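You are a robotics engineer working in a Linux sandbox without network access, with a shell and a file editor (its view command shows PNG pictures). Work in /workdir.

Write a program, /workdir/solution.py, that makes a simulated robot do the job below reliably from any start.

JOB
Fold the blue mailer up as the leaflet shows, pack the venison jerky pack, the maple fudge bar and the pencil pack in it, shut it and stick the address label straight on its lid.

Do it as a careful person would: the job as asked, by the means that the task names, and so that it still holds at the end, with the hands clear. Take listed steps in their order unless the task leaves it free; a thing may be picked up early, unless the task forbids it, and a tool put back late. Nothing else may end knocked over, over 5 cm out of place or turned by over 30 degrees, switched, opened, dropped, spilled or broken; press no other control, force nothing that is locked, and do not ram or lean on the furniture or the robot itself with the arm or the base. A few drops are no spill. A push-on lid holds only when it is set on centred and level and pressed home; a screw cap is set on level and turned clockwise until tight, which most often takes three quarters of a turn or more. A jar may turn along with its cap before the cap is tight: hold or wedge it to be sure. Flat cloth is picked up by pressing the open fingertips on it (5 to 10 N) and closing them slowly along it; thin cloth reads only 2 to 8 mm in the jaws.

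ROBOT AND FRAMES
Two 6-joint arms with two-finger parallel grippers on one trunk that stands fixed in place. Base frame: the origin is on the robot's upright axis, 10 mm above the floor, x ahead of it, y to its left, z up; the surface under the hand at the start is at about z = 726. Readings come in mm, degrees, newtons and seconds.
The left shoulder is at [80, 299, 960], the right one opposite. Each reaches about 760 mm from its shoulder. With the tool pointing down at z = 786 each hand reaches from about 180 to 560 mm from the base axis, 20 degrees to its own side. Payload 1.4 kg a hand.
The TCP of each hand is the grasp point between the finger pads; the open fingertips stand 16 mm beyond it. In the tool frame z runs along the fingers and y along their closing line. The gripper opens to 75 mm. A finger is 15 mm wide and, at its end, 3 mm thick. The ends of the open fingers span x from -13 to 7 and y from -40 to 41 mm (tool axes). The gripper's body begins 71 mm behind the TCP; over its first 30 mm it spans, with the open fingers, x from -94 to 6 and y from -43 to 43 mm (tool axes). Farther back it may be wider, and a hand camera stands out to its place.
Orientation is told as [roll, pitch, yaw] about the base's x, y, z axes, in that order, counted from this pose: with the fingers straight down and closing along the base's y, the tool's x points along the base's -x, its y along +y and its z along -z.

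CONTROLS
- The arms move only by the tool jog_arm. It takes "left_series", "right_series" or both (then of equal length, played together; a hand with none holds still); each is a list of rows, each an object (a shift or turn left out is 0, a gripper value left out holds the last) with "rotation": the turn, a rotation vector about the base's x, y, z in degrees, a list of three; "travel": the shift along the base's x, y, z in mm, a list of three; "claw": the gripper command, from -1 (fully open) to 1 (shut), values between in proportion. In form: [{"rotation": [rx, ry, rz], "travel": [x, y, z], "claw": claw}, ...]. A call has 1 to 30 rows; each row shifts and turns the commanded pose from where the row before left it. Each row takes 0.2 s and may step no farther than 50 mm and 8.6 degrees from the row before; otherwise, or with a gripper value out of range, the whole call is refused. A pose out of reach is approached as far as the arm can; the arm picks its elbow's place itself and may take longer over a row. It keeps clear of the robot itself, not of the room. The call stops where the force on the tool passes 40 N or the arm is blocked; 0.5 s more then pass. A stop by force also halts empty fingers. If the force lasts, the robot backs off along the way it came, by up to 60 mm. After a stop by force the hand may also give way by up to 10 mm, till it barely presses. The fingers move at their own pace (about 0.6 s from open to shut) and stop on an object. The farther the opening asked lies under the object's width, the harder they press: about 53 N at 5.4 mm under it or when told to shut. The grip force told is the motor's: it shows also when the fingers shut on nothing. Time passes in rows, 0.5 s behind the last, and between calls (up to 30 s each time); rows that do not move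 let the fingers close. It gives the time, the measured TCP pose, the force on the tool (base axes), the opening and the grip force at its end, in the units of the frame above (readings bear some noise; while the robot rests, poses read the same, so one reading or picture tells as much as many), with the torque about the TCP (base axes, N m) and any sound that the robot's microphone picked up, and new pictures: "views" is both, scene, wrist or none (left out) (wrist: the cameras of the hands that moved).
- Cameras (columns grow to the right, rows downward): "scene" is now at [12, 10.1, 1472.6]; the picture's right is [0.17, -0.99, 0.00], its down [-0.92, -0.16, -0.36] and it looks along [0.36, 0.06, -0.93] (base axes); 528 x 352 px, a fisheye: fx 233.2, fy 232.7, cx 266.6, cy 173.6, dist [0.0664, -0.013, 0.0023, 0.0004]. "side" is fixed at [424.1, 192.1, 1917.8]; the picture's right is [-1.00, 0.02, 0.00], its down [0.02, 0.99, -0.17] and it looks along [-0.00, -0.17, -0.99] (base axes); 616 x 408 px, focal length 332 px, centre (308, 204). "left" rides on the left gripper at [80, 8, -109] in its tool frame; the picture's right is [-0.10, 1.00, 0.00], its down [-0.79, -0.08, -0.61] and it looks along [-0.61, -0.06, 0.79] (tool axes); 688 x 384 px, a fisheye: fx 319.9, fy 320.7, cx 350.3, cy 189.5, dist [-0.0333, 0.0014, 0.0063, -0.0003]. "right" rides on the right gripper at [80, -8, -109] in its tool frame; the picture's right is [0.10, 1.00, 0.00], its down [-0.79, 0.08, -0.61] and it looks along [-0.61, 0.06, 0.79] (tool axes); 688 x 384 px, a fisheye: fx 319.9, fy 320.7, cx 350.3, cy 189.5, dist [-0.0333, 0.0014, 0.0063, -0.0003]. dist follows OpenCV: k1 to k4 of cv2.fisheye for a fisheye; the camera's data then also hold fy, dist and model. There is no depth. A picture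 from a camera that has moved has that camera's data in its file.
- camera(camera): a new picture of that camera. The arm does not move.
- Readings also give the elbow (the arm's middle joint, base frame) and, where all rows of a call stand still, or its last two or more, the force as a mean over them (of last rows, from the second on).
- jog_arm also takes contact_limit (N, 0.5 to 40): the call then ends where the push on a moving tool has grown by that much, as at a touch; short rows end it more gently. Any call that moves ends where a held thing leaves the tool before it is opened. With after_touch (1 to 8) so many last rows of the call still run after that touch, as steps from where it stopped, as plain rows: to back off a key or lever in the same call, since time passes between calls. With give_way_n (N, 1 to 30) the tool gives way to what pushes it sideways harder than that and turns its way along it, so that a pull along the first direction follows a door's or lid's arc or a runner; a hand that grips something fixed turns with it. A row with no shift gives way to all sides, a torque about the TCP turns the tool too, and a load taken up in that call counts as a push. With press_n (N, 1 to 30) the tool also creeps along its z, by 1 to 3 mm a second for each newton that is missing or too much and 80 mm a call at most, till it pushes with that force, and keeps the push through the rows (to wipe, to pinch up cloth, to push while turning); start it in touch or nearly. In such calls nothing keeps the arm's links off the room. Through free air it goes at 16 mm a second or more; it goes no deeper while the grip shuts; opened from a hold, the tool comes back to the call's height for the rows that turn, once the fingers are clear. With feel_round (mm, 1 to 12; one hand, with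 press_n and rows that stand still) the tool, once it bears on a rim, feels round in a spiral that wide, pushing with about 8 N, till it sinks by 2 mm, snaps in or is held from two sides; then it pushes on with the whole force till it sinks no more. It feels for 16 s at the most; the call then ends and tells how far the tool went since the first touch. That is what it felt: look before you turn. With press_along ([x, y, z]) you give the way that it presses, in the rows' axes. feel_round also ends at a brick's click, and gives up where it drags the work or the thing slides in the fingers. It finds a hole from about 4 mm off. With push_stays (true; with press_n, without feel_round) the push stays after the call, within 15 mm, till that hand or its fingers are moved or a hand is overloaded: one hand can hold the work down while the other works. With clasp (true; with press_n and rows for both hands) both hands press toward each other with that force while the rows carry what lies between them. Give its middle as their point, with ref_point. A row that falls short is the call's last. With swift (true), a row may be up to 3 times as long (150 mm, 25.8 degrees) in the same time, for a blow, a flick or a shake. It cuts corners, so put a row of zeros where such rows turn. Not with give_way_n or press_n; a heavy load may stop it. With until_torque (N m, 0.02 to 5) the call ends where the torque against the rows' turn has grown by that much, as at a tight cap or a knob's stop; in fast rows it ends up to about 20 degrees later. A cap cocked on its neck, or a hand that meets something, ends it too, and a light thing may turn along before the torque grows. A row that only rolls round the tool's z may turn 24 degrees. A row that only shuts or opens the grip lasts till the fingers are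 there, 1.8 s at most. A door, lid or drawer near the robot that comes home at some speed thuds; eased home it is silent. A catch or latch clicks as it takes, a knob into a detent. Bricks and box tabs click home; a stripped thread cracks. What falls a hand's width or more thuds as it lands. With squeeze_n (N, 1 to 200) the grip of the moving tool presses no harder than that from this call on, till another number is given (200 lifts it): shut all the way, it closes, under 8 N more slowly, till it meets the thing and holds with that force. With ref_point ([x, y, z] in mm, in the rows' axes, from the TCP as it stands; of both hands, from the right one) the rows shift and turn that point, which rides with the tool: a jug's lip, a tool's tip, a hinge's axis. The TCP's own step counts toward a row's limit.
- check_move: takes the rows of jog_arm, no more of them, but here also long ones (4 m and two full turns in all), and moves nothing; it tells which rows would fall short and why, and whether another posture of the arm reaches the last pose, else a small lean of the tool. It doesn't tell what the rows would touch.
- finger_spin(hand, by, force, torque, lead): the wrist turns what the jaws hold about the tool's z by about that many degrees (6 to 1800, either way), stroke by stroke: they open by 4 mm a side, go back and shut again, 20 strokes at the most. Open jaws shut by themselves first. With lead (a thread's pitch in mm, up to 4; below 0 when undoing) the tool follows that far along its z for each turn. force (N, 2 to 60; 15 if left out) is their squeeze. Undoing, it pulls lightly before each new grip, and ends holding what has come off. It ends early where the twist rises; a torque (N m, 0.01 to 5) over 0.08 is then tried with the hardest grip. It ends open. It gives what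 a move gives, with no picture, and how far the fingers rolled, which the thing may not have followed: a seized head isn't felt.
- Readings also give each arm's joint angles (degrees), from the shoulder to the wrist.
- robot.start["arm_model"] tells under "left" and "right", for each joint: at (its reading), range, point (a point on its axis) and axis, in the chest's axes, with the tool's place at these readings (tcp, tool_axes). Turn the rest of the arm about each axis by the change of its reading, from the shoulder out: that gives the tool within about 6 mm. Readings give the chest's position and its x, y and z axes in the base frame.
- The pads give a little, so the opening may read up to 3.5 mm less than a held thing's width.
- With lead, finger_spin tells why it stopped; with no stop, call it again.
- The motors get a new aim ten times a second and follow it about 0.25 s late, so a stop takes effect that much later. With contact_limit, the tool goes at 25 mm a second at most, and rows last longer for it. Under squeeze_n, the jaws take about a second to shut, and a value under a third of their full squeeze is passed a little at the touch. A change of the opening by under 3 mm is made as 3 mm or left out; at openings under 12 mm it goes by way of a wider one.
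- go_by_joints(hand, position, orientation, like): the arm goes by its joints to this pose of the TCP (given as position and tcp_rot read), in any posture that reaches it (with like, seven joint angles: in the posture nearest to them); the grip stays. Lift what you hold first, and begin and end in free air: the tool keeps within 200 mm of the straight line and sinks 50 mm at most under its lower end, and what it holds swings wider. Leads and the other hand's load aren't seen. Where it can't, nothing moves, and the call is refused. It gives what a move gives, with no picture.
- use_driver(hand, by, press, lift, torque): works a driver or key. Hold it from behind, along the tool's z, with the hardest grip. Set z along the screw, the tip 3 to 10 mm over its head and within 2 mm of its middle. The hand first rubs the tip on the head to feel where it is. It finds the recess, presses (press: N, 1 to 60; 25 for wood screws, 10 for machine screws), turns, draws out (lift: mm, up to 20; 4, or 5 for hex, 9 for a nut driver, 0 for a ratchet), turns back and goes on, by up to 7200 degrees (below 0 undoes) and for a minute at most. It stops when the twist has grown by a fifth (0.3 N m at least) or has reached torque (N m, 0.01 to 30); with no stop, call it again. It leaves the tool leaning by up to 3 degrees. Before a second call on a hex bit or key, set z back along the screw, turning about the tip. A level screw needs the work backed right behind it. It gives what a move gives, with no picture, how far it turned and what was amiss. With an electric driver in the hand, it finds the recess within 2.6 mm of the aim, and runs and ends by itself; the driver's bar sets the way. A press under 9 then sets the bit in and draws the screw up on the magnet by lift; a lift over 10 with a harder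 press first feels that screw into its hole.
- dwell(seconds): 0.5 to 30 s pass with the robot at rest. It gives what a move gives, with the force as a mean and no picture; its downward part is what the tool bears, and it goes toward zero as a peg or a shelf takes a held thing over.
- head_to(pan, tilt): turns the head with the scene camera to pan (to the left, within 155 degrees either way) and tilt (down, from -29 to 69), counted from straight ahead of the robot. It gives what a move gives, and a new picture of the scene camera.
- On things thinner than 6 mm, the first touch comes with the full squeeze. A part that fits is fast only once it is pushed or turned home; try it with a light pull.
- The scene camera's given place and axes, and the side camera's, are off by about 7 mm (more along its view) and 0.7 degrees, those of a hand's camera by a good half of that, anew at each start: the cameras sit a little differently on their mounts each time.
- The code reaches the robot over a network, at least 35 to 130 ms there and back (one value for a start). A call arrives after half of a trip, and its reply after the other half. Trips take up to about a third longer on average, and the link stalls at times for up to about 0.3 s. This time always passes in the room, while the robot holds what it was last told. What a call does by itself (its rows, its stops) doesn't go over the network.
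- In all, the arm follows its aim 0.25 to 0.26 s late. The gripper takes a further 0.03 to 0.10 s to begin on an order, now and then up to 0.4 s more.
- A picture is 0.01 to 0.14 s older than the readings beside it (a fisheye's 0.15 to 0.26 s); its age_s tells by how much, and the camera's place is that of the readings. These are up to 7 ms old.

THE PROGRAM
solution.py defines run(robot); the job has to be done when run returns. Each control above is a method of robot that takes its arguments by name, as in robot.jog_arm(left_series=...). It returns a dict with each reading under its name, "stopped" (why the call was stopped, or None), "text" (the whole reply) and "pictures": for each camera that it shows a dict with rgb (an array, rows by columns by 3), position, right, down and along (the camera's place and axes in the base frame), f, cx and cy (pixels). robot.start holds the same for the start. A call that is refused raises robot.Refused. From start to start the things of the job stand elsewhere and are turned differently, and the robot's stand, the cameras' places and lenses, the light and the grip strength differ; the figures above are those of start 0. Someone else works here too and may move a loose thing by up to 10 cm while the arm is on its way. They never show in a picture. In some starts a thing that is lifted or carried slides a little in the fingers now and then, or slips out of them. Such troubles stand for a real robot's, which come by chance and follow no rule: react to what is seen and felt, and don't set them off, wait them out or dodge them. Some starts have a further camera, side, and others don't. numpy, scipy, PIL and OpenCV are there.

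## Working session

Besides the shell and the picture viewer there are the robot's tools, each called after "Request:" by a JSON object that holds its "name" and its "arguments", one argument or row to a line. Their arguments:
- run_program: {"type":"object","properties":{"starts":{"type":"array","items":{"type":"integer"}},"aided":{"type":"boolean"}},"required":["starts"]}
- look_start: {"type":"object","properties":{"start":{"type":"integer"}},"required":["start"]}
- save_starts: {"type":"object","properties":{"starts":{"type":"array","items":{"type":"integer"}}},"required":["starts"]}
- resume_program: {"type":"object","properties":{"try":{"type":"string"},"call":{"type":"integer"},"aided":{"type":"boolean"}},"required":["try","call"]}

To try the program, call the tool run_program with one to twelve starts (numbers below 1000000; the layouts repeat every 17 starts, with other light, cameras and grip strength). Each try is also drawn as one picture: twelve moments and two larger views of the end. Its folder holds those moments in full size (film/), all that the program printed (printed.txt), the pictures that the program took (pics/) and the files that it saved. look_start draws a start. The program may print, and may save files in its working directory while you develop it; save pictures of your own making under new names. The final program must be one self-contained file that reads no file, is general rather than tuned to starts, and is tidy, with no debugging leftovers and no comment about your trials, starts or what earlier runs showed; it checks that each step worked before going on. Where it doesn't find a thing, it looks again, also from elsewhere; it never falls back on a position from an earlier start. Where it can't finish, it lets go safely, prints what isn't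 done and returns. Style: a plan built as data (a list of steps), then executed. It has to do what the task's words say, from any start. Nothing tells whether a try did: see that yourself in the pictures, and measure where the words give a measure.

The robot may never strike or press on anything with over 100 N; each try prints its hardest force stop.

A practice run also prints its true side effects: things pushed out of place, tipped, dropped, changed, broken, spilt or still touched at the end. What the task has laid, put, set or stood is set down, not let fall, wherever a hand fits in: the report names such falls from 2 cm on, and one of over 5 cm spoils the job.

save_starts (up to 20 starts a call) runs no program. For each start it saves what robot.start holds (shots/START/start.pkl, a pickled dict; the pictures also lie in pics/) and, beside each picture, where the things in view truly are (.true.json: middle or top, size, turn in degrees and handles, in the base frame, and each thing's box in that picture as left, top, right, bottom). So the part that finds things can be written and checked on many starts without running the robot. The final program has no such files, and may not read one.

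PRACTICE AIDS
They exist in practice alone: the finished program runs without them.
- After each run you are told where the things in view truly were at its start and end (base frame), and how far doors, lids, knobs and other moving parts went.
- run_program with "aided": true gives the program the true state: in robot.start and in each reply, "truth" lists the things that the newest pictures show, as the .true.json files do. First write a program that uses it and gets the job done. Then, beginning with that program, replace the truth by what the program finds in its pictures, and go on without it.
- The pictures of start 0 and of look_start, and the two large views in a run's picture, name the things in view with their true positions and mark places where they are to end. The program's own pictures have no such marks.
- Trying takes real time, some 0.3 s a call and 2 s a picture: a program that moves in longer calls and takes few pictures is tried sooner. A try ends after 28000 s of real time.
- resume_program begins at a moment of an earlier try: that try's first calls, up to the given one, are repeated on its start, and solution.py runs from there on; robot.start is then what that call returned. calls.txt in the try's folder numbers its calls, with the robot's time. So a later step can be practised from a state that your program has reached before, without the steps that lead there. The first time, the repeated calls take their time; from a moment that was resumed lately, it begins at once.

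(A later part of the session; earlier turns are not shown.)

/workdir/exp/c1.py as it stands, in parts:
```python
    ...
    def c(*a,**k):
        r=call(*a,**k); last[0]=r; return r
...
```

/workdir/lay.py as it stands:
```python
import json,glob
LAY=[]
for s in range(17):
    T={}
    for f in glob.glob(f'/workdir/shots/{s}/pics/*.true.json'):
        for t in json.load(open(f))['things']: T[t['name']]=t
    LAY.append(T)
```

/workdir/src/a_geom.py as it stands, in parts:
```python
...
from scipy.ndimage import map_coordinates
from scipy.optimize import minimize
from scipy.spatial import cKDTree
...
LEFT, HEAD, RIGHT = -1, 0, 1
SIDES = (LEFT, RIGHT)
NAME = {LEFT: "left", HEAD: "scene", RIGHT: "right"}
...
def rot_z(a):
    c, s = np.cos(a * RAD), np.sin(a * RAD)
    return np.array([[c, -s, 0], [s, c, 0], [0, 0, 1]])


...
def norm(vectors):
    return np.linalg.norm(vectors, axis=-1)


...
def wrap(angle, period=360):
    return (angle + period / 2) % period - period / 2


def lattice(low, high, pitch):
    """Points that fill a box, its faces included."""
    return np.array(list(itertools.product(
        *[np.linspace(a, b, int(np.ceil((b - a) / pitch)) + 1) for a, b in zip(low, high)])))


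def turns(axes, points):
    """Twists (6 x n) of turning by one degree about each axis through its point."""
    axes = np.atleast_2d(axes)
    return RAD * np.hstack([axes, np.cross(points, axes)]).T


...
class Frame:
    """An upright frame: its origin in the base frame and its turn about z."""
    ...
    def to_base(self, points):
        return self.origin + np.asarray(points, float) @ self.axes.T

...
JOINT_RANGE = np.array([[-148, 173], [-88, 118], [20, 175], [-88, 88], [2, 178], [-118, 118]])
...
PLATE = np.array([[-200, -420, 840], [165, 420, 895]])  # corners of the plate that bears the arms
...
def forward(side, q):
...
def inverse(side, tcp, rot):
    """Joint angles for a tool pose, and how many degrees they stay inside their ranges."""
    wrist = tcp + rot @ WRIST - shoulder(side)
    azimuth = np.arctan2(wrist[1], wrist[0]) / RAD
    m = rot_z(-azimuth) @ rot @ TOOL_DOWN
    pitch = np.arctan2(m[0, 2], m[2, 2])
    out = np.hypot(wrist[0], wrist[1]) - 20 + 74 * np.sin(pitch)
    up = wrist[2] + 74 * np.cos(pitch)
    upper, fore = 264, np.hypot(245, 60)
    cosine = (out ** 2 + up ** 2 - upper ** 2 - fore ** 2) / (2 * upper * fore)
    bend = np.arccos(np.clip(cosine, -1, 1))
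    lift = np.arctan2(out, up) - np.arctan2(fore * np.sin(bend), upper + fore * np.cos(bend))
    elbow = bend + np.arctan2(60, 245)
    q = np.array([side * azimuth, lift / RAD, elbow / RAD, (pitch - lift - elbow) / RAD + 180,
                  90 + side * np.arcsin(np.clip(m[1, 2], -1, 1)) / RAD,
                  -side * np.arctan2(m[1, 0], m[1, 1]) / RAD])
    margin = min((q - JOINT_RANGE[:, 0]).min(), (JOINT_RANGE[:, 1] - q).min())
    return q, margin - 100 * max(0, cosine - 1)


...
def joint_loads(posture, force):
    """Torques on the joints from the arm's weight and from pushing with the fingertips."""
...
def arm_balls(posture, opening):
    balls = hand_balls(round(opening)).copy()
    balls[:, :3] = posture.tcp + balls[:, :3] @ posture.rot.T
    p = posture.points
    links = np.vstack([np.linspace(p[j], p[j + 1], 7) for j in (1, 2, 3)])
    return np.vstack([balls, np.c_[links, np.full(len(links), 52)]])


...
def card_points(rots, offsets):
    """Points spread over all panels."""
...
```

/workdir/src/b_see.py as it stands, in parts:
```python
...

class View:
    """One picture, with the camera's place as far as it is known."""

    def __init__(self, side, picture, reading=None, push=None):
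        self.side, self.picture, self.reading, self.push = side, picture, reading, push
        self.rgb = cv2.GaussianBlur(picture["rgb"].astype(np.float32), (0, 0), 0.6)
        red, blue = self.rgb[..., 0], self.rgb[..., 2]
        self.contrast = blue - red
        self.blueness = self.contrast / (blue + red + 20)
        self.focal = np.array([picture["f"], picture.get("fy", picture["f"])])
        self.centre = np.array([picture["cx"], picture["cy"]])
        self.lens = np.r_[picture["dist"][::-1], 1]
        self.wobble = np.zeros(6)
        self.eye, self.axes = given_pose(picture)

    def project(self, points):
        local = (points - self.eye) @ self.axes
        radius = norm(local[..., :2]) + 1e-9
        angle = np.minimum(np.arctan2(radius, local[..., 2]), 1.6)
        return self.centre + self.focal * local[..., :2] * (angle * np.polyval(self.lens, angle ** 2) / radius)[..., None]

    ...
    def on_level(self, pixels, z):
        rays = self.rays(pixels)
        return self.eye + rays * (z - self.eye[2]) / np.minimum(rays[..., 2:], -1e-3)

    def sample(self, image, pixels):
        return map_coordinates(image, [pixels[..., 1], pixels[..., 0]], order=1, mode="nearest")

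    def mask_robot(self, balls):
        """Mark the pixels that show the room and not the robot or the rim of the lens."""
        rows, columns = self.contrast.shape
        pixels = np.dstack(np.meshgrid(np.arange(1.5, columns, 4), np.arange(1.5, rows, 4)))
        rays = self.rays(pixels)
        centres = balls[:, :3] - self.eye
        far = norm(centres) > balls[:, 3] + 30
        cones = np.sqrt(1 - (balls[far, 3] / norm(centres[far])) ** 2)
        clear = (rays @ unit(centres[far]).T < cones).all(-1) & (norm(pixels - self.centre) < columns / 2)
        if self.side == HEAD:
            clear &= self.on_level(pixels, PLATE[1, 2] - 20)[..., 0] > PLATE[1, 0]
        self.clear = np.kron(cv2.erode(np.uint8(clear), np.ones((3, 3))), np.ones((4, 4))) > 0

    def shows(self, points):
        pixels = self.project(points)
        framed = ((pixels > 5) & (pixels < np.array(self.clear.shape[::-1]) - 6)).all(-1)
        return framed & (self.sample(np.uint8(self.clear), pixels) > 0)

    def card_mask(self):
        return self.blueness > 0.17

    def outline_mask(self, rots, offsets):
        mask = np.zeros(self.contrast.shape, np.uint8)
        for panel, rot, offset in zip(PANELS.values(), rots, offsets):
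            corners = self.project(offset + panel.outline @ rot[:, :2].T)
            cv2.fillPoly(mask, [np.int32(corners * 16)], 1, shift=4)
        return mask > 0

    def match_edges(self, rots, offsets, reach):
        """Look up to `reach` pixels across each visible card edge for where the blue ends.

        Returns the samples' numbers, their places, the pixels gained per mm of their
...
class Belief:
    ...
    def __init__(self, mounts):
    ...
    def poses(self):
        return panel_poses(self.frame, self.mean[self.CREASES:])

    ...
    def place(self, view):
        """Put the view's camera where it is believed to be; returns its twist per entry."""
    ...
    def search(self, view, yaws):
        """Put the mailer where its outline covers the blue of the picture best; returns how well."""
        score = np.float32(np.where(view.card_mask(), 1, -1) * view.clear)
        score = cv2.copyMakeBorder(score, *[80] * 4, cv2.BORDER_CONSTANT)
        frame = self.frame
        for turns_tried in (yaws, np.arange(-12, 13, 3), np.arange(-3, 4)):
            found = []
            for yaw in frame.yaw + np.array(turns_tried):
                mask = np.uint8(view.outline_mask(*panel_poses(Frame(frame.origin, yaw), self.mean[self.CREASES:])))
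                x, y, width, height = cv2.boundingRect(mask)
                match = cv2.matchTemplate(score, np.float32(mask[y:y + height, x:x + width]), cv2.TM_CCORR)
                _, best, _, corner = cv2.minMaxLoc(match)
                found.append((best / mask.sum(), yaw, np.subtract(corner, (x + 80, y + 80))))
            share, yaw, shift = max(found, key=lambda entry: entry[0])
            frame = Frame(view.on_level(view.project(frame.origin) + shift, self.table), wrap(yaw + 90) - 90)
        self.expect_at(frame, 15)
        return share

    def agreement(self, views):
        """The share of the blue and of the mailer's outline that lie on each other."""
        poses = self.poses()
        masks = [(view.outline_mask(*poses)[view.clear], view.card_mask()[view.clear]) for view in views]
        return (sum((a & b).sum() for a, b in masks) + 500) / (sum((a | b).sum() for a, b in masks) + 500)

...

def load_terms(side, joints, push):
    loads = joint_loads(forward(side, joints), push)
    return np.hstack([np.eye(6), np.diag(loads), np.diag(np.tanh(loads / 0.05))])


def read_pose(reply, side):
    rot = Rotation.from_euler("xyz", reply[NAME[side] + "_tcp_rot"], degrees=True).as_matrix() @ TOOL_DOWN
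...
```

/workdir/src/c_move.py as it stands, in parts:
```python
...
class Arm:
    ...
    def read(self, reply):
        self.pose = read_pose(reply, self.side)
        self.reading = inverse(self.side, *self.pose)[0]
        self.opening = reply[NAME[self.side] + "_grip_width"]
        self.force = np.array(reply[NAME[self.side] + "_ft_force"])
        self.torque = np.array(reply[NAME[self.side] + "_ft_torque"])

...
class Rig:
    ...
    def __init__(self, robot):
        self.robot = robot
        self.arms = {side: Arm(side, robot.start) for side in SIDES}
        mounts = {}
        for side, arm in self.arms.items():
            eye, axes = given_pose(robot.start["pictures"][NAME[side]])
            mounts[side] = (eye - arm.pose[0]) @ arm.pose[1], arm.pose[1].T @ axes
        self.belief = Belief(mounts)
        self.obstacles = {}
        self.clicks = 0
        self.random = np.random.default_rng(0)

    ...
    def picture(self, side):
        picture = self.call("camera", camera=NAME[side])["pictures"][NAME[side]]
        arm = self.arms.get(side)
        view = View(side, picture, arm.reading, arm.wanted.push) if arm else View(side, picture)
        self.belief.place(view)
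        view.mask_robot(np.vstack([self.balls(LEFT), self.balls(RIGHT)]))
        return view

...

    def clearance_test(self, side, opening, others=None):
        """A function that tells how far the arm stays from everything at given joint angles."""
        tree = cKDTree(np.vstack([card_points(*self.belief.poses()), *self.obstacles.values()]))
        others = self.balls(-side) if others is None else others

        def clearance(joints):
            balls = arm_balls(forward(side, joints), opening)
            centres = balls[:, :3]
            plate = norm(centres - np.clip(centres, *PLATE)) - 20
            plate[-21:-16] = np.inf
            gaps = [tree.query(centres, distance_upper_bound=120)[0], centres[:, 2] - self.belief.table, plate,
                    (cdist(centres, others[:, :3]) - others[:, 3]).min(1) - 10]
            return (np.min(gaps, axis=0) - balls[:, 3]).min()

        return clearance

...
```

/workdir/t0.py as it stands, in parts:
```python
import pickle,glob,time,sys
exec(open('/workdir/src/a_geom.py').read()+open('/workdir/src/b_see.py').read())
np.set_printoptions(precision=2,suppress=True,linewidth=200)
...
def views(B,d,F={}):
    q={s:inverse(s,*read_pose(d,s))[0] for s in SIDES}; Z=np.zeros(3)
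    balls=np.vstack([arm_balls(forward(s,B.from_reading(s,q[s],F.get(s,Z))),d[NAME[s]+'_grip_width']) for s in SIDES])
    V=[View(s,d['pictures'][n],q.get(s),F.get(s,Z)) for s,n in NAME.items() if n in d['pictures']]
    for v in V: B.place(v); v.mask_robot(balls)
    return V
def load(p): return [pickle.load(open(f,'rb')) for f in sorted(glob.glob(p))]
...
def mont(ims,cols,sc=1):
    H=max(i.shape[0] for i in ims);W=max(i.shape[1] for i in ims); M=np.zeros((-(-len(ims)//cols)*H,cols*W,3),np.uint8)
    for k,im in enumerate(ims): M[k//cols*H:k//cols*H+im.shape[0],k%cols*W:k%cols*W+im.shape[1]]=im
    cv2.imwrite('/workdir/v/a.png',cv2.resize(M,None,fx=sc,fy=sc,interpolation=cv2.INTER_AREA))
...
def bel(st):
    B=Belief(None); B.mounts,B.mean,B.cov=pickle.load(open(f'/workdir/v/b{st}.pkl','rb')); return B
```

View /workdir/v/a.png

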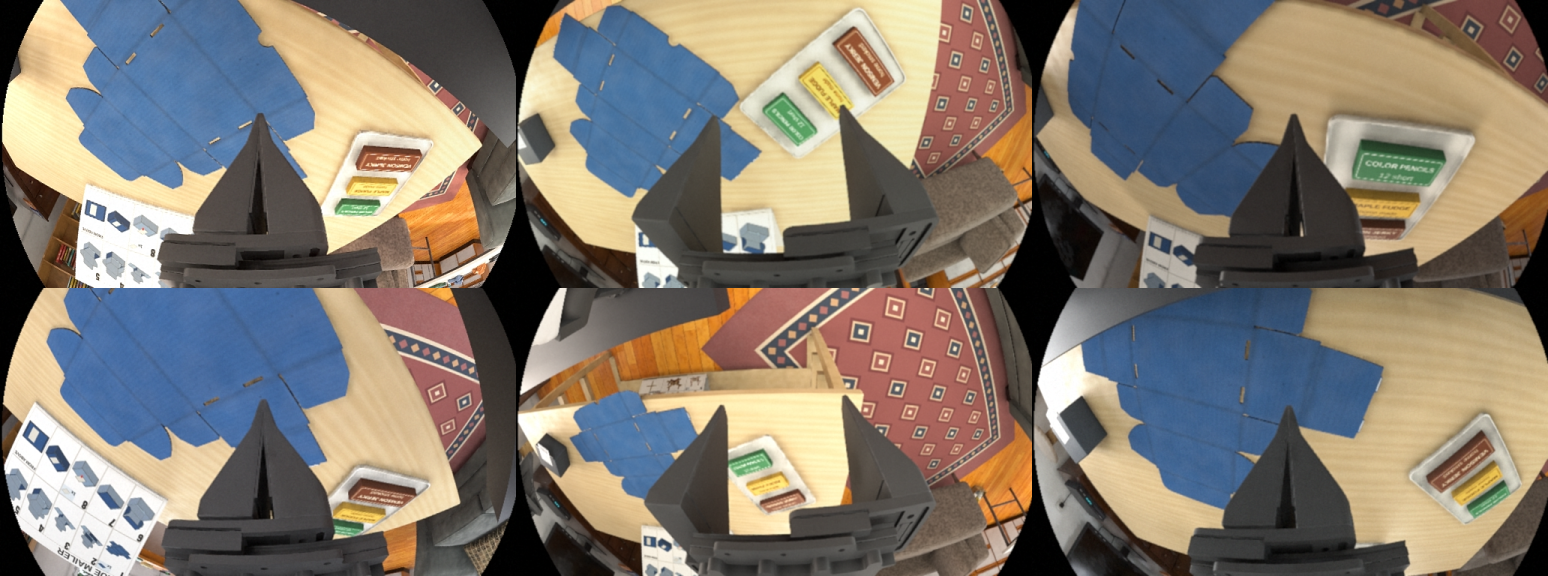

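```bash
cd /workdir && cat t4.py; echo ----; cat t3.py | head -30; echo; cat show.py; cat runs/047*/log.txt | cut -c1-170 | head -30; cat runs/052*/log.txt | cut -c1-170
```

```text
from t0 import *
np.set_printoptions(precision=1,suppress=True,linewidth=200)
OBS=pickle.load(open('v/obs.pkl','rb'));X=pickle.load(open('v/x.pkl','rb'))
L=[]
for k in X:
    x,r=X[k]; s=k[1]
    for (q,ld,e,A,m,*_),rr in zip(OBS[k],r):
        a=forward(s,q+x[:6]+ld*[0,.045,.08,.47,0,0]*(1+x[15])); q2=inverse(s,a.tcp+x[12:15],a.rot)[0]
        R=A@from_rotvec(x[9:12]).T@m[1].T; p=e-R@(m[0]+m[1]@x[6:9]); q3=inverse(s,p,R)[0]
        L.append((abs(q2-q)[2],k,q.round().astype(int),q2-q,q3-q,-rr))
L.sort(key=lambda t:-t[0])
for l in L[:26]: print(*l[1:])
----
from t0 import *
from scipy.optimize import least_squares
np.set_printoptions(precision=2,suppress=True,linewidth=220)
OBS=pickle.load(open('v/obs.pkl','rb'))
def comp(s,q,sh,cap):
    a=forward(s,q); J=RAD*np.vstack([np.cross(a.axes,a.tcp-a.points).T,a.axes.T]); d=np.linalg.solve(J,np.r_[sh,0,0,0]); return d/max(1,abs(d).max()/cap)
def res(x,O,s,mode,cap):
    r=[]
    for q,ld,e,A,m,*_ in O:
        R=A@from_rotvec(x[9:12]).T@m[1].T; p=e-R@(m[0]+m[1]@x[6:9]); qt=inverse(s,p,R)[0]
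        q1=q+x[:6]+np.r_[0,ld[1:]*x[15:20]]+np.r_[0,0,0,np.tanh(ld[3:]/.05)*x[20:23]]
        a=forward(s,q1+comp(s,q+(qt-q)*mode,x[12:15],cap)); R=a.rot@m[1]
        p=a.tcp+a.rot@m[0]+R@x[6:9]
        r.append(np.r_[p-e,5*to_rotvec(R@from_rotvec(x[9:12])@A.T)])
    return np.r_[np.ravel(r),x[6:9]/5,x[9:12]/.5,x[12:15]/30,x[15:]/.5]
if __name__=='__main__':
  for mode,cap in ((0,8.6),(.5,8.6),(1,8.6)):
    C=[];X={}
    for (st,s),O in OBS.items():
        o=least_squares(res,np.zeros(23),args=(O,s,mode,cap),loss='soft_l1',ftol=1e-3); r=o.fun[:-17].reshape(-1,6); C.append(np.sqrt((r**2).mean())); X[st,s]=o.x,r
    print(mode,cap,np.array(C)); pickle.dump(X,open(f'v/x{mode}.pkl','wb'))
  for k in X: print(k,X[k][0][np.r_[:6,12:23]])
  for k,O in OBS.items():
    E=np.array([o[0]-o[6] for o in O]); sg=np.array([np.sign(o[5][-1]-o[5][-4])*(abs(o[5][-1]-o[5][-4])>.7) for o in O])
    print(k,'lag',-(E*sg).sum(0)/abs(sg).sum(0),'mean',E.mean(0),'sd',np.array([(E[sg[:,j]!=0,j]-np.polyval(np.polyfit(sg[sg[:,j]!=0,j],E[sg[:,j]!=0,j],1),sg[sg[:,j]!=0,j])).std() for j in range(6)]))

import sys,cv2,numpy as np,glob,os,pickle
# show.py run cols scale spec...   spec = index:cam[,cam]  (cam l r s d)
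run=sorted(glob.glob(f'/workdir/runs/{sys.argv[1]}*'))[-1]; cols=int(sys.argv[2]); sc=float(sys.argv[3])
N={'l':'left','r':'right','s':'scene','d':'side'}
ims=[]
for sp in sys.argv[4:]:
    k,cs=sp.split(':')
    fs=sorted(glob.glob(f'{run}/s{int(k):03d}_*.pkl')) if k.isdigit() else sorted(glob.glob(f'{run}/s???_{k}.pkl'))
    for f in fs:
      d=pickle.load(open(f,'rb'))
      for c in cs:
        p=d['pictures'].get(N[c.lower()])
        if p is None: continue
        im=np.ascontiguousarray(p['rgb'][:,:,::-1])
        if c in 'lr': im=cv2.rotate(im,1)
        if c=='s': im=cv2.resize(im[90:282,92:436],(688,384),interpolation=cv2.INTER_CUBIC)
        if c=='d': im=cv2.resize(im[108:300,136:480],(688,384),interpolation=cv2.INTER_CUBIC)
        im=cv2.resize(im,None,fx=sc,fy=sc,interpolation=cv2.INTER_CUBIC if sc>1 else cv2.INTER_AREA)
        b=os.path.basename(f)[1:-4]+' '+c
        cv2.putText(im,b,(4,14),0,0.5,(0,0,0),3);cv2.putText(im,b,(4,14),0,0.5,(0,255,255),1)
        ims.append(im)
H=max(i.shape[0] for i in ims);W=max(i.shape[1] for i in ims)
rows=(len(ims)+cols-1)//cols
M=np.zeros((rows*H,cols*W,3),np.uint8)
for k,im in enumerate(ims):
    M[k//cols*H:k//cols*H+im.shape[0],k%cols*W:k%cols*W+im.shape[1]]=im
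cv2.imwrite('/workdir/v/a.png',M)
98 t334 pin l at [-93.6  36.2  77.4] err [1.4 1.2 2.4] F [-0.8 -0.2 25.4] g 0.0
     blue m[442.0, -23.0, 727.0] y-90.0 t0 lwt=89 llw=88 low=90 lfe=90
99 t338 b40 r at [  9.5 -49.1  68.7] err [-0.5  2.3  0.6] F [-1.5 -0.3 11.7] g 70.8
     tf=44 fw=91 lwt=90 l=87
100 t340 b70 r at [ 11.8 -51.6  69.5] err [ 1.8 -9.9 -7.3] F [ 1.2 -5.6  2. ] g 58.8
     blue m[443.0, -23.0, 727.0] y-89.0 t0 tf=51
101 t343 up r at [ 10.2 -23.  115.6] err [0.2 0.8 0.5] F [ 3.3 -3.5  0.2] g 45.9
     blue m[446.0, -25.0, 727.0] y-88.0 t0 lwt=91 l=74 tf=25 bw=90
102 t345 in r at [  9.7 -22.9 112.8] err [-0.3 -1.6 -1.6] F [-2.7  2.6  0.6] g 42.9
     l=76
103 t347 down r at [ 11.2 -28.1  93.8] err [1.2 0.8 1.6] F [-3.3  0.4  3.5] g 42.9
     l=88 tf=22
100 t342 b50 l at [-92.7  36.5  77.4] err [2.3 1.5 2.4] F [-2.7 -0.1 25.1] g 0.0
100 t342 b50 r at [ -8.8 -88.9  59.4] err [1.2 5.9 7.2] F [  8.8 -11.7  24.8] g 0.0
     tf=59 fw=91 lwt=90 l=86 bw=91
101 t344 round r at [  -8.7 -120.5   33.3] err [ 1.3 -8.5 -4.7] F [ 3.  -5.7  1.2] g 0.0
     blue m[443.0, -23.0, 727.0] y-89.0 t0 tf=43
102 t346 up r at [ -2.8 -99.7  59.8] err [ 7.2 -4.7 -6.2] F [ 1.6 -4.8 -3.9] g 0.0
     blue m[446.0, -25.0, 728.0] y-88.0 t0 tf=70 l=72 bw=88
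103 t349 in1 r at [ -3.8 -69.4  77.4] err [ 6.2 -1.4 -2.6] F [ 2.7 -5.8  0.8] g 0.0
     blue m[446.0, -25.0, 727.0] y-87.0 t0 tf=101 liw=89 l=56
104 t351 in2 r at [ -4.7 -48.5  77.6] err [ 5.3 -0.5 -2.4] F [ 2.  -3.3  0.4] g 0.0
     blue m[447.0, -25.0, 727.0] y-87.0 t0 tf=120 l=51
105 t353 dn1 r at [ -9.4 -44.2  62.8] err [0.6 0.8 0.8] F [-0.  -1.4  3.3] g 0.0
     tf=123 l=54
106 t355 over l at [-71.6  24.2 136.4] err [0.4 1.8 2.2] F [-0.5 -0.7  0.4] g 0.0
     blue m[462.0, -22.0, 727.0] y-85.0 t0 fw=90 tf=111 llw=88 low=90
107 t358 lid l at [-71.3   3.6 113.9] err [0.7 6.2 6. ] F [-2.5  3.3  5.7] g 0.0
     tf=114 l=59
108 t361 out l at [-69.8  -3.2 105.1] err [2.2 2.5 3.8] F [-1.4 -0.5  1.9] g 0.0
108 t361 out r at [160.8 -59.3 148.4] err [ 0.8  0.7 -1.6] F [-1.   3.9 -0.2] g 0.0
     blue m[462.0, -23.0, 727.0] y-82.0 t0 l=67 tf=104 bw=90 fw=89
109 t365 home l at [-73.7  -8.3  76.2] err [-1.7  2.7 -1.3] F [-1.3 -1.8 11.2] g 0.0
     l=91 tf=88
110 t369 end l at [-199.2  -38.5  129.4] err [ 0.8  1.5 -0.6] F [-0.2  4.7  0.6] g 0.0
```

```bash
cd /workdir && ls runs/054_start11/ && python3 show.py 054 4 0.58 pre:rs grip:r l100:r above:lr z80:l off:l
```

```text
calls.txt
film
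film.png
log.txt
pics
printed.txt
s119_above.pkl
s120_z90.pkl
s121_z80.pkl
s122_press.pkl
s123_open.pkl
s124_back.pkl
s125_off.pkl
solution.py
state.txt
```

View /workdir/v/a.png

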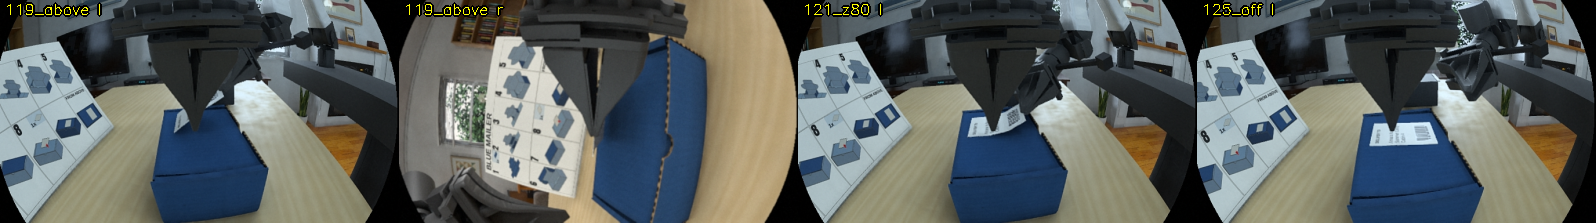

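```bash
cd /workdir && cat > t7.py <<'E'
from t0 import *
from lay import LAY
ims=[]
for st in (0,2,3,9):
    B=bel(st); D=load(f'runs/055_start{st}/s*.pkl')[37:]
    t=LAY[st]['address label']; F=Frame([*t['centre'][:2],B.table],t['yaw']); P=F.to_base(lattice([-60,-18,0],[60,100,73],200))
    V=[v for d in D for v in views(B,d) if v.shows(P).mean()>.8]
    for v in sorted(V,key=lambda v:norm(v.eye-P.mean(0)))[:1]:
        q=v.project(P); c=q.mean(0); sc=3; M=np.array([[sc,0,200-sc*c[0]],[0,sc,200-sc*c[1]]])
        im=cv2.warpAffine(v.picture['rgb'][:,:,::-1].copy(),M,(400,400),flags=cv2.INTER_CUBIC)
        for p in q: cv2.circle(im,tuple(np.int32(M@[*p,1])),2,(0,0,255),-1)
        ims.append(im)
mont(ims,4)
E
python3 t7.py
```

```text
(no output)
```

View /workdir/v/a.png

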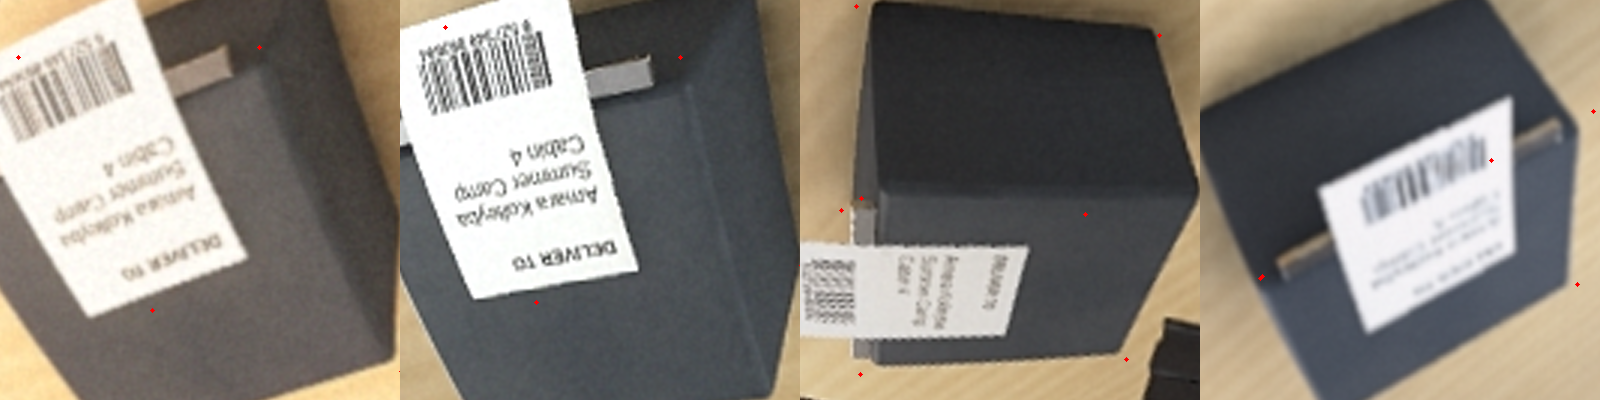

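```bash
cd /workdir && python3 - <<'E'
import re
def sub(f,a,b):
    s=open(f).read(); assert s.count(a)==1,(f,a,s.count(a)); open(f,'w').write(s.replace(a,b))
A,B,C='src/a_geom.py','src/b_see.py','src/c_move.py'
sub(A,'''    """Joint angles for a tool pose, and how many degrees they stay inside their ranges."""''','''    """Joint angles for a tool pose, and by about how many mm it stays within reach."""''')
sub(A,'''    margin = min((q - JOINT_RANGE[:, 0]).min(), (JOINT_RANGE[:, 1] - q).min())
    return q, margin - 100 * max(0, cosine - 1)''','''    margin = min((q - JOINT_RANGE[:, 0]).min(), (JOINT_RANGE[:, 1] - q).min())
    return q, min(2 * margin, upper + fore - 1 - np.hypot(out, up))''')
sub(B,'''    def __init__(self, side, picture, reading=None, push=None):
        self.side, self.picture, self.reading, self.push = side, picture, reading, push
        self.rgb = cv2.GaussianBlur(picture["rgb"].astype(np.float32), (0, 0), 0.6)''','''    def __init__(self, side, picture, reading=None, push=None, cast=1.0):
        self.side, self.picture, self.reading, self.push = side, picture, reading, push
        self.rgb = cv2.GaussianBlur(np.float32(picture["rgb"] * np.array([cast, 1, 1 / cast])), (0, 0), 0.6)''')
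sub(B,'''        if self.side == HEAD:
            clear &= self.on_level(pixels, PLATE[1, 2] - 20)[..., 0] > PLATE[1, 0]''','''        if self.eye[2] > PLATE[0, 2]:
            clear &= self.on_level(pixels, PLATE[0, 2] + 35 * (self.side == HEAD))[..., 0] > PLATE[1, 0]''')
sub(B,'''    def card_mask(self):
        return self.blueness > 0.17
''','''    def card_mask(self):
        return self.blueness > 0.19

    def colour_cast(self):
        """The gain of red over blue that gives the card its usual colour."""
        blue = self.blueness[self.card_mask() & self.clear]
        return float(np.exp(np.arctanh(np.median(blue)) - np.arctanh(0.33))) if len(blue) > 2000 else 1.0

    def from_above(self, image, z):
        """The image as a map of the level z, and where the map is valid."""
        points = MAP + [0, 0, z]
        return cv2.remap(image, np.float32(self.project(points)), None, cv2.INTER_LINEAR), self.shows(points)
''')
sub(B,'''class View:
''','''MAP_PITCH = 4.0
MAP = np.dstack(np.meshgrid(np.arange(100, 900, MAP_PITCH), np.arange(-720, 720, MAP_PITCH), 0, indexing="ij"))


def grown(mask, pixels):
    """The mask grown by so many pixels, or shrunk where that is negative."""
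    kernel = cv2.getStructuringElement(cv2.MORPH_ELLIPSE, (2 * abs(pixels) + 1,) * 2)
    return (cv2.dilate if pixels > 0 else cv2.erode)(np.uint8(mask), kernel) > 0


class View:
''')
sub(B,'''        poses = self.poses()
        masks = [(view.outline_mask(*poses)[view.clear], view.card_mask()[view.clear]) for view in views]
''','''        poses = self.poses()
        masks = [(view.outline_mask(*poses) & view.clear, view.card) for view in views]
''')
sub(B,'''np.ones((4, 4))) > 0
''','''np.ones((4, 4))) > 0
        _, patches, stats, _ = cv2.connectedComponentsWithStats(np.uint8(self.blueness > 0.19))
        areas = np.r_[0, stats[1:, cv2.CC_STAT_AREA]]
        self.card = (areas > areas.max() / 12)[patches] & self.clear
''')
sub(B,'''"""Mark the pixels that show the room and not the robot or the rim of the lens."""''','''"""Mark the pixels that show the room and not the robot, and of those the card's."""''')
sub(B,'''    def card_mask(self):
        return self.blueness > 0.19

''','')
sub(B,'self.blueness[self.card_mask() & self.clear]','self.blueness[self.card]')
sub(B,'np.where(view.card_mask(), 1, -1)','np.where(view.card, 1, -1)')
sub(B,'''def load_terms(side, joints, push):
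    loads = joint_loads(forward(side, joints), push)
    return np.hstack([np.eye(6), np.diag(loads), np.diag(np.tanh(loads / 0.05))])


''','')
sub(C,'''        view = View(side, picture, arm.reading, arm.wanted.push) if arm else View(side, picture)
        self.belief.place(view)
        view.mask_robot(np.vstack([self.balls(LEFT), self.balls(RIGHT)]))
        return view''','''        view = View(side, picture, arm and arm.reading, arm and arm.wanted.push, self.casts[side])
        self.belief.place(view)
        view.mask_robot(np.vstack([self.balls(LEFT), self.balls(RIGHT)]))
        return view''')
sub(C,'''        self.obstacles = {}
''','''        self.casts = dict.fromkeys(NAME, 1.0)
        self.clutter = np.zeros((1, 3))
''')
sub(C,'''    def clearance_test(self, side, opening, others=None):
        """A function that tells how far the arm stays from everything at given joint angles."""
        tree = cKDTree(np.vstack([card_points(*self.belief.poses()), *self.obstacles.values()]))
        others = self.balls(-side) if others is None else others

        def clearance(joints):
            balls = arm_balls(forward(side, joints), opening)
            centres = balls[:, :3]
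            plate = norm(centres - np.clip(centres, *PLATE)) - 20
            plate[-21:-16] = np.inf
            gaps = [tree.query(centres, distance_upper_bound=120)[0], centres[:, 2] - self.belief.table, plate,
                    (cdist(centres, others[:, :3]) - others[:, 3]).min(1) - 10]
            return (np.min(gaps, axis=0) - balls[:, 3]).min()
''','''    def clearance_test(self, side, opening):
        """A function that tells how far the arm stays from everything at given joint angles."""
        things = cKDTree(np.vstack([card_points(*self.belief.poses()), self.clutter]))
        others = self.balls(-side)

        def clearance(joints):
            balls = arm_balls(forward(side, joints), opening)
            other_arm = (cdist(balls[:, :3], others[:, :3]) - others[:, 3] - balls[:, 3:]).min() - 10
            return min(gap(balls, things), (balls[:, 2] - balls[:, 3]).min() - self.belief.table, other_arm)
''')
s=open(C).read()+'''

def gap(balls, things):
    """How far an arm's balls stay from the things and from the plate that bears the arms."""
    centres = balls[:, :3]
    plate = norm(centres - np.clip(centres, *PLATE)) - 12
    plate[-21:-16] = np.inf  # the shoulder stands on it
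    return (np.minimum(things.query(centres, distance_upper_bound=120)[0], plate) - balls[:, 3]).min()
'''
open(C,'w').write(s)
E
cat > src/d_things.py <<'E'


# ---------------------------------------------------------------- the other things

Pack = namedtuple("Pack", "name size hues saturation")
PACKS = [Pack("venison jerky pack", (118, 46, 16), (4, 29), 0.33),
         Pack("maple fudge bar", (100, 42, 16), (36, 66), 0.45),
         Pack("pencil pack", (95, 46, 16), (90, 170), 0.2)]
TRAY_FLOOR = 4
LABEL = np.array([62, 85])
FEEDER_TOP = 74


def hsv(rgb):
    return cv2.split(cv2.cvtColor(rgb / 255, cv2.COLOR_RGB2HSV))


def table_layout(view, belief):
    """Points that stand for all else on the table, and the x of the table's near edge."""
    rgb, shown = view.from_above(view.rgb, belief.table)
    card = grown(view.from_above(np.uint8(view.outline_mask(*belief.poses())), belief.table)[0], 2)
    shown &= ~card
    hue, saturation, value = hsv(rgb)
    beside = grown(card, 10) & shown
    value, saturation = value / np.median(value[beside]), saturation / np.median(saturation[beside])
    wood = shown & (abs(hue - np.median(hue[beside])) < 20) & (abs(saturation - 1.1) < 0.55) & (value > 0.6)
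    _, patches, stats, _ = cv2.connectedComponentsWithStats(np.uint8(grown(grown(wood | card, -3), 3)))
    top = np.uint8(patches == 1 + stats[1:, cv2.CC_STAT_AREA].argmax())
    top = cv2.fillConvexPoly(top, cv2.convexHull(cv2.findNonZero(top)), 1) > 0
    middle = abs(MAP[..., 1]) < 450
    bare = ((wood | ~shown) & middle).sum(1) < 0.45 * middle.sum(1)
    near_edge = max(MAP[bare & (MAP[:, 0, 0] < belief.frame.origin[0] - 100), 0, 0], default=0)
    things = grown(grown(shown & ~wood & top & (MAP[..., 0] > near_edge + 10), -2), 2)
    count, patches = cv2.connectedComponents(np.uint8(things))
    clutter = [np.zeros((1, 3))]
    for patch in (patches == number for number in range(1, count)):
        height = 250 if np.ptp(MAP[patch][:, 1]) > 340 else 80 if np.mean(value[patch] < 0.5) > 0.3 else 20
        if patch.sum() > 150:
            clutter += [MAP[::3, ::3][patch[::3, ::3]] + [0, 0, belief.table + z] for z in range(0, height + 1, 20)]
    return np.vstack(clutter), near_edge


def find_pack(view, pack, foot):
    """The frame of a pack that lies flat on this level, or None."""
    hue, saturation, value = hsv(view.rgb)
    mask = (hue > pack.hues[0]) & (hue < pack.hues[1]) & (saturation > pack.saturation) & (value > 0.12)
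    mask = grown(grown(grown(mask & view.clear, 2), -3), 1)
    length, width, height = pack.size
    corners = lattice([-length / 2, -width / 2, 0], [length / 2, width / 2, height], 25)
    ways = np.array([rot_z(angle)[:2, 0] for angle in range(0, 360, 10)]).T
    found = []
    for contour in cv2.findContours(np.uint8(mask), cv2.RETR_EXTERNAL, cv2.CHAIN_APPROX_SIMPLE)[0]:
        outline = np.float32(view.on_level(contour[:, 0], foot + height / 2)[:, :2])
        (x, y), (a, b), yaw = cv2.minAreaRect(outline)
        if not (0.7 < max(a, b) / length < 1.4 and 0.45 < cv2.contourArea(outline) / (length * width) < 2.2):
            continue
        scale = np.sqrt(cv2.contourArea(contour) / cv2.contourArea(outline))
        extents = (contour[:, 0] @ ways).max(0) + 0.5

        def misses(pose):
            pixels = view.project(Frame([*pose[:2], foot], pose[2]).to_base(corners))
            return ((pixels @ ways).max(0) - extents) / scale

        fit = least_squares(misses, [x, y, yaw + 90 * (b > a)], loss="soft_l1", f_scale=2)
        if np.mean(abs(fit.fun)) < 3 + 1.5 / scale and abs(y) < MAP[..., 1].max() and 150 < x < 850:
            found.append((np.mean(abs(fit.fun)), *fit.x))
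    if not found:
        return None
    _, x, y, yaw = min(found)
    return Frame([x, y, foot], yaw)


def find_label(view, level):
    """The frame of the label, whose far part lies on something dark at this level, or None."""
    light = np.log(view.rgb[..., 0] + 20)
    image, shown = view.from_above(light, level)
    image[~shown] = np.median(image[shown])
    reach = 20
    around = (MAP[:2 * reach + 1, :2 * reach + 1] - MAP[reach, reach])
    found = []
    for yaw in range(-180, 180, 8):
        local = (around @ rot_z(yaw))[..., :2]
        beyond = (abs(local) - LABEL / 2).max(-1)
        inside, outside = beyond < 0, (beyond > 0) & (beyond < 14) & (local[..., 1] > -8)
        match = cv2.filter2D(image, -1, inside / inside.sum() - outside / outside.sum())
        _, best, _, (column, row) = cv2.minMaxLoc(match, np.uint8(shown))
        found.append((best, *MAP[row, column, :2], yaw))
    rim = np.array([(s * LABEL[0] / 2, v, 0, s, 0, 0) for s in SIDES for v in np.arange(-6, 40, 3)]
                   + [(u, LABEL[1] / 2, 0, 0, 1, 0) for u in np.arange(-27, 28, 3)])

    def steps(pose, width):
        frame = Frame([*pose[:2], level], pose[2])
        offsets = np.linspace(-width, width, 8)
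        pixels = view.project(frame.to_base(rim[:, None, :3] + offsets[:, None] * rim[:, None, 3:]))
        red = view.sample(view.rgb[..., 0], pixels)
        return red @ -np.sign(offsets) / 4 / np.exp(np.percentile(light[::8, ::8], 90))

    pose = np.array(max(found)[1:])
    for width in (8, 3):
        pose = climb(lambda trial: steps(trial, width).mean(), pose, [3, 3, 4], 0.1)
    return Frame([*pose[:2], level], pose[2]) if np.percentile(steps(pose, 7), 25) > 0.2 else None
E
python3 - <<'E'
def sub(f,a,b):
    s=open(f).read(); assert s.count(a)==1,(f,a,s.count(a)); open(f,'w').write(s.replace(a,b))
A='/workdir/src/a_geom.py'
sub(A,'import minimize','import least_squares, minimize')
sub(A,'''def turns(axes, points):''','''def climb(merit, start, steps, tolerance):
    """The nearby point at which the merit is highest."""
    simplex = np.vstack([start, start + np.diag(steps)])
    options = {"initial_simplex": simplex, "xatol": tolerance, "fatol": np.inf, "maxfev": 150}
    return minimize(lambda point: -merit(point), start, method="Nelder-Mead", options=options).x


def turns(axes, points):''')
E
cat > ed.py <<'E'
import glob
def sub(k,a,b):
    f=glob.glob(f'/workdir/src/{k}_*.py')[0]; s=open(f).read(); assert s.count(a)==1,(f,a,s.count(a)); open(f,'w').write(s.replace(a,b))
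def between(k,a,b,new):
    "replace from the start of a up to (not including) b"
    f=glob.glob(f'/workdir/src/{k}_*.py')[0]; s=open(f).read(); assert s.count(a)==1,(f,a,s.count(a)); i=s.index(a); j=s.index(b,i+1) if b else len(s); open(f,'w').write(s[:i]+new+s[j:])
E
sed -i "s#^exec.*#exec(''.join(open(f).read() for f in sorted(glob.glob('/workdir/src/[a-y]_*.py'))))#" t0.py
cat > t7.py <<'E'
from t0 import *
from lay import LAY
np.set_printoptions(precision=1)
ims=[]
def err(f,t,per): return None if f is None else np.r_[f.origin[:2]-t['centre'][:2],wrap(f.yaw-t['yaw'],per)]
for st in (0,2,3,6,9,12):
    B=bel(st); D=load(f'runs/055_start{st}/s*.pkl'); L=LAY[st]
    def V(d):
        v=views(B,d)[0]; w=View(v.side,v.picture,v.reading,v.push,v.colour_cast()); B.place(w); w.clear=v.clear; w.card=v.card; return w
    v=V(D[0]); t=time.time(); cl,edge=table_layout(v,B)
    print(st,'edge',edge,len(cl),[err(find_pack(v,p,B.table+4),L[p.name],180) for p in PACKS],err(find_label(v,B.table+74),L['address label'],360),round(time.time()-t,1))
    im=np.uint8(v.from_above(v.rgb,B.table)[0].clip(0,255))[:,:,::-1].copy()
    for x,y,z in cl[1:]: im[int((x-100)/4),int((y+720)/4)]=(0,0,255) if z>B.table+100 else (0,255,0) if z>B.table+30 else (255,0,0)
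    im[int(max(edge-100,0)/4)]=0; ims.append(im[::-1,::-1])
    for k in (1,2,3,4):
        nm=(['address label']+[p.name for p in PACKS])[k-1]; t=L[nm]; P=Frame(t['centre'],t['yaw']).to_base(lattice([-62,-45,0],[62,45,0],30)); E=[]
        for d in D[1::2]:
            v=V(d)
            if v.shows(P).all() and norm(v.eye-P.mean(0))<400: E.append(err(find_label(v,B.table+74),t,360) if k==1 else err(find_pack(v,PACKS[k-2],B.table+4),t,180))
        if E: print('    ',nm,*E[:6])
mont(ims,3,1.4)
E
python3 t7.py
```

```text
0 edge 0 14127 [array([-4.1,  2.4, -2.1]), None, array([-3.8,  2.1, -5.4])] None 0.2
     address label None None
     venison jerky pack [-4.1  0.9 -1.8]
2 edge 268.0 2902 [array([-363.6, -172.1,  -44.3]), array([ 0.7,  2.3, -1.2]), array([-0.1,  0.8, -2.4])] [ 0.7  0.9 -0.9] 0.2
     address label [-0.1  0.6  0.4] [0.6 1.  0.5]
     maple fudge bar [-0.9  1.7 -3.6] [ 0.7  3.6 -2.8]
     pencil pack [-0.5  0.3 -1. ] [-0.1  3.3 -1.5]
3 edge 212.0 6138 [array([ 1.7,  4.1, -3. ]), array([ 2.4,  4.3, -2.8]), array([ 3.7,  4.2, -3.3])] [-3.6  4.6  0.2] 0.2
     address label [-3.4  2.2 -0.1] [-4.8  2.  -0.1] [-4.5  2.8  0.4]
     venison jerky pack [-0.1  4.6 -1. ]
     maple fudge bar [ 1.3  5.6 -1.8]
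6 edge 0 11515 [array([-2.3, -2.6,  2.8]), array([-2. , -2.7,  2.5]), array([-1.7, -3.2,  1.8])] None 0.2
     address label None
9 edge 264.0 3330 [array([ 62.6, 342.8, -35.2]), array([-1. , -0. , -7.9]), array([-3.2,  0.1, -9.6])] [  -2.9    0.4 -180. ] 0.2
     venison jerky pack [ 0.4  0.5 -0.6] [-1.9 -0.6 -2.2] [-0.9  3.  -1. ]
     maple fudge bar [-3.5 -1.5 -4.5]
12 edge 0 11933 [array([-0.2,  2.4,  2.6]), array([-0.5,  1.2,  3.6]), array([-0.6,  0.5,  3.4])] None 0.2
     address label [-98.7 168.3  97.9]
     venison jerky pack [-1.5  3.5  0.4] [-1.5  3.1  0.6]
```

View /workdir/v/a.png

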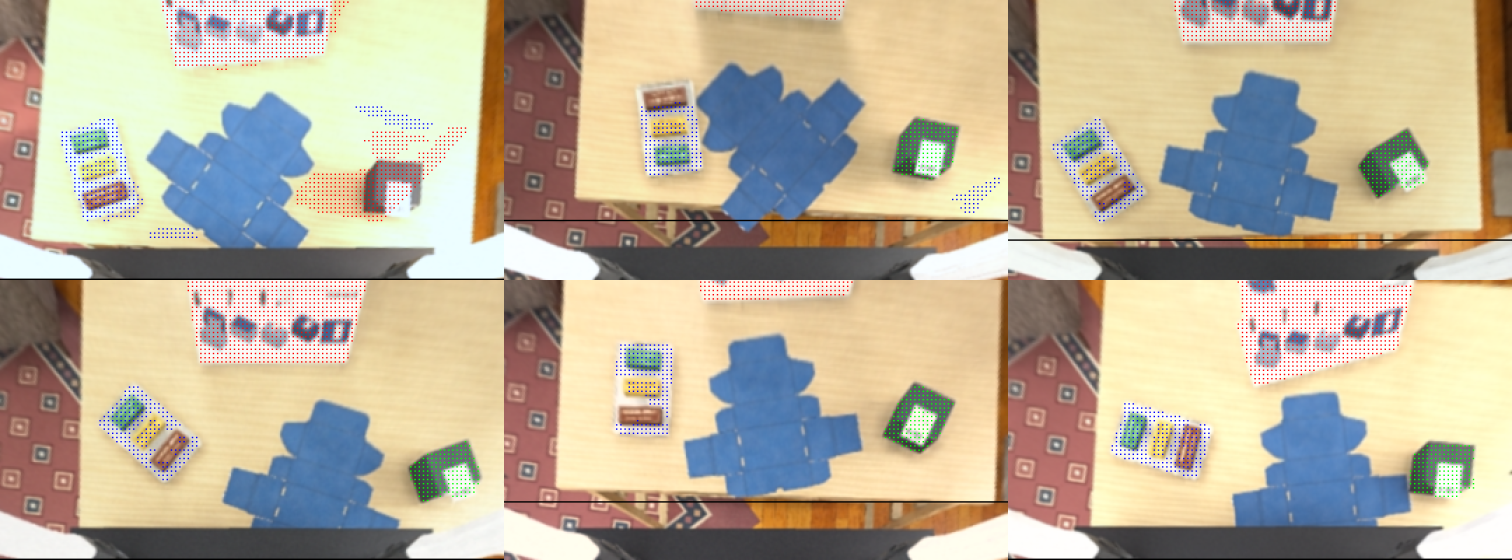

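```bash
cd /workdir && python3 - <<'E'
from ed import *
sub('b','''        self.rgb = cv2.GaussianBlur(np.float32(picture["rgb"] * np.array([cast, 1, 1 / cast])), (0, 0), 0.6)''','''        gains = np.array([cast, 1, 1 / cast])
        self.rgb = cv2.GaussianBlur(np.float32(np.minimum(picture["rgb"] * gains, 255 * gains.min())), (0, 0), 0.6)''')
between('d','def table_layout','def find_pack','''def patches(mask):
    """The mask's connected parts, the largest first."""
    count, numbers = cv2.connectedComponents(np.uint8(mask))
    return sorted((numbers == number for number in range(1, count)), key=np.sum, reverse=True)


def filled(mask):
    return cv2.fillConvexPoly(np.uint8(mask), cv2.convexHull(cv2.findNonZero(np.uint8(mask))), 1) > 0


def table_layout(view, belief):
    """The outline of the table's top, and points that stand for all on it but the mailer."""
    rgb, shown = view.from_above(view.rgb, belief.table)
    card = grown(view.from_above(np.uint8(view.outline_mask(*belief.poses())), belief.table)[0], 3)
    shown &= ~card
    hue, saturation, value = hsv(rgb)
    beside = grown(card, 10) & shown
    value, saturation = value / np.median(value[beside]), saturation / np.median(saturation[beside])
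    wood = shown & (abs(hue - np.median(hue[beside])) < 20) & (abs(saturation - 1.1) < 0.55) & (value > 0.72)
    top = filled(patches(grown(grown(wood | card, -6), 6))[0] & ~card)
    things = grown(grown(shown & ~wood & top, -1), 1)
    feeder = filled(patches(things & (value < 0.55))[0])
    printed = things & ~grown(feeder, 4) & (rgb.min(-1) < 0.8 * np.median(rgb.min(-1)[beside])) & grown(top, -5)
    others = things & grown(printed, 12) & ~grown(feeder, 4)  # white far from any print is glare
    clutter = []
    for patch in [feeder] + [filled(patch) for patch in patches(others) if patch.sum() > 150]:
        height = 80 if patch is feeder else 260 if np.ptp(MAP[patch][:, 1]) > 340 else 20
        clutter += [MAP[::3, ::3][patch[::3, ::3]] + [0, 0, belief.table + z] for z in range(0, height + 1, 20)]
    return cv2.convexHull(np.float32(MAP[top][:, :2])), np.vstack(clutter)


def within(outline, point):
    """How far a point lies inside an outline."""
    return cv2.pointPolygonTest(outline, (float(point[0]), float(point[1])), True)


''')
sub('d','def find_pack(view, pack, foot):','def find_pack(view, pack, foot, table):')
sub('d',' and abs(y) < MAP[..., 1].max() and 150 < x < 850:',' and within(table, fit.x) > 15:')
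sub('d','range(-180, 180, 8)','range(-170, -9, 8)')
E
sed -i 's/cl,edge=table_layout(v,B)/tb,cl=table_layout(v,B); edge=400-within(tb,(400,0))/; s/B.table+4)/B.table+4,tb)/g' t7.py; python3 t7.py
```

```text
0 edge 248.92386025582994 1414 [array([-4.1,  2.4, -2.1]), None, array([-5.6,  1.8, -2.9])] None 0.2
     address label None None
     venison jerky pack [-4.1  0.9 -1.8]
2 edge 285.7317595776028 1488 [array([ 0.8,  2.5, -7. ]), array([ 0.7,  2.3, -1.2]), array([-0.1,  0.8, -2.4])] [ 0.7  0.9 -0.8] 0.2
     address label [-0.1  0.6  0.4] [0.6 1.  0.5]
     maple fudge bar [-0.9  1.7 -3.6] [ 0.7  3.6 -2.8]
     pencil pack [-0.5  0.3 -1. ] [-0.1  3.3 -1.5]
3 edge 216.0 1820 [array([ 1.7,  4.1, -3. ]), array([ 2.4,  4.3, -2.8]), array([ 3.7,  4.2, -3.3])] [-3.6  4.6  0.2] 0.2
     address label [-3.3  2.2  0. ] [-4.8  2.  -0.2] [-4.4  2.8  0.5]
     venison jerky pack [-0.1  4.6 -1. ]
     maple fudge bar [ 1.3  5.6 -1.8]
6 edge 212.0 2558 [array([-2.3, -2.6,  2.8]), array([-2. , -2.7,  2.5]), array([-1.7, -3.2,  1.8])] [-3.2 -1.5 -0.2] 0.2
     address label None
9 edge 265.2383991966002 1553 [array([-1.5,  0.7, -5.6]), array([-1. , -0.1, -7.9]), array([-3.2,  0.1, -9.6])] [ 0.5 -1.1  0.2] 0.2
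     venison jerky pack [ 0.4  0.5 -0.6] [-1.9 -0.6 -2.2] [-0.9  3.  -1. ]
     maple fudge bar [-3.5 -1.5 -4.5]
12 edge 212.0 11226 [array([-0.2,  2.4,  2.6]), array([-1.1,  0.9,  5.3]), array([-0.6,  0.5,  3.4])] None 0.2
     address label [-98.7 168.3  98. ]
     venison jerky pack [-1.5  3.5  0.4] [-1.5  3.1  0.6]
```

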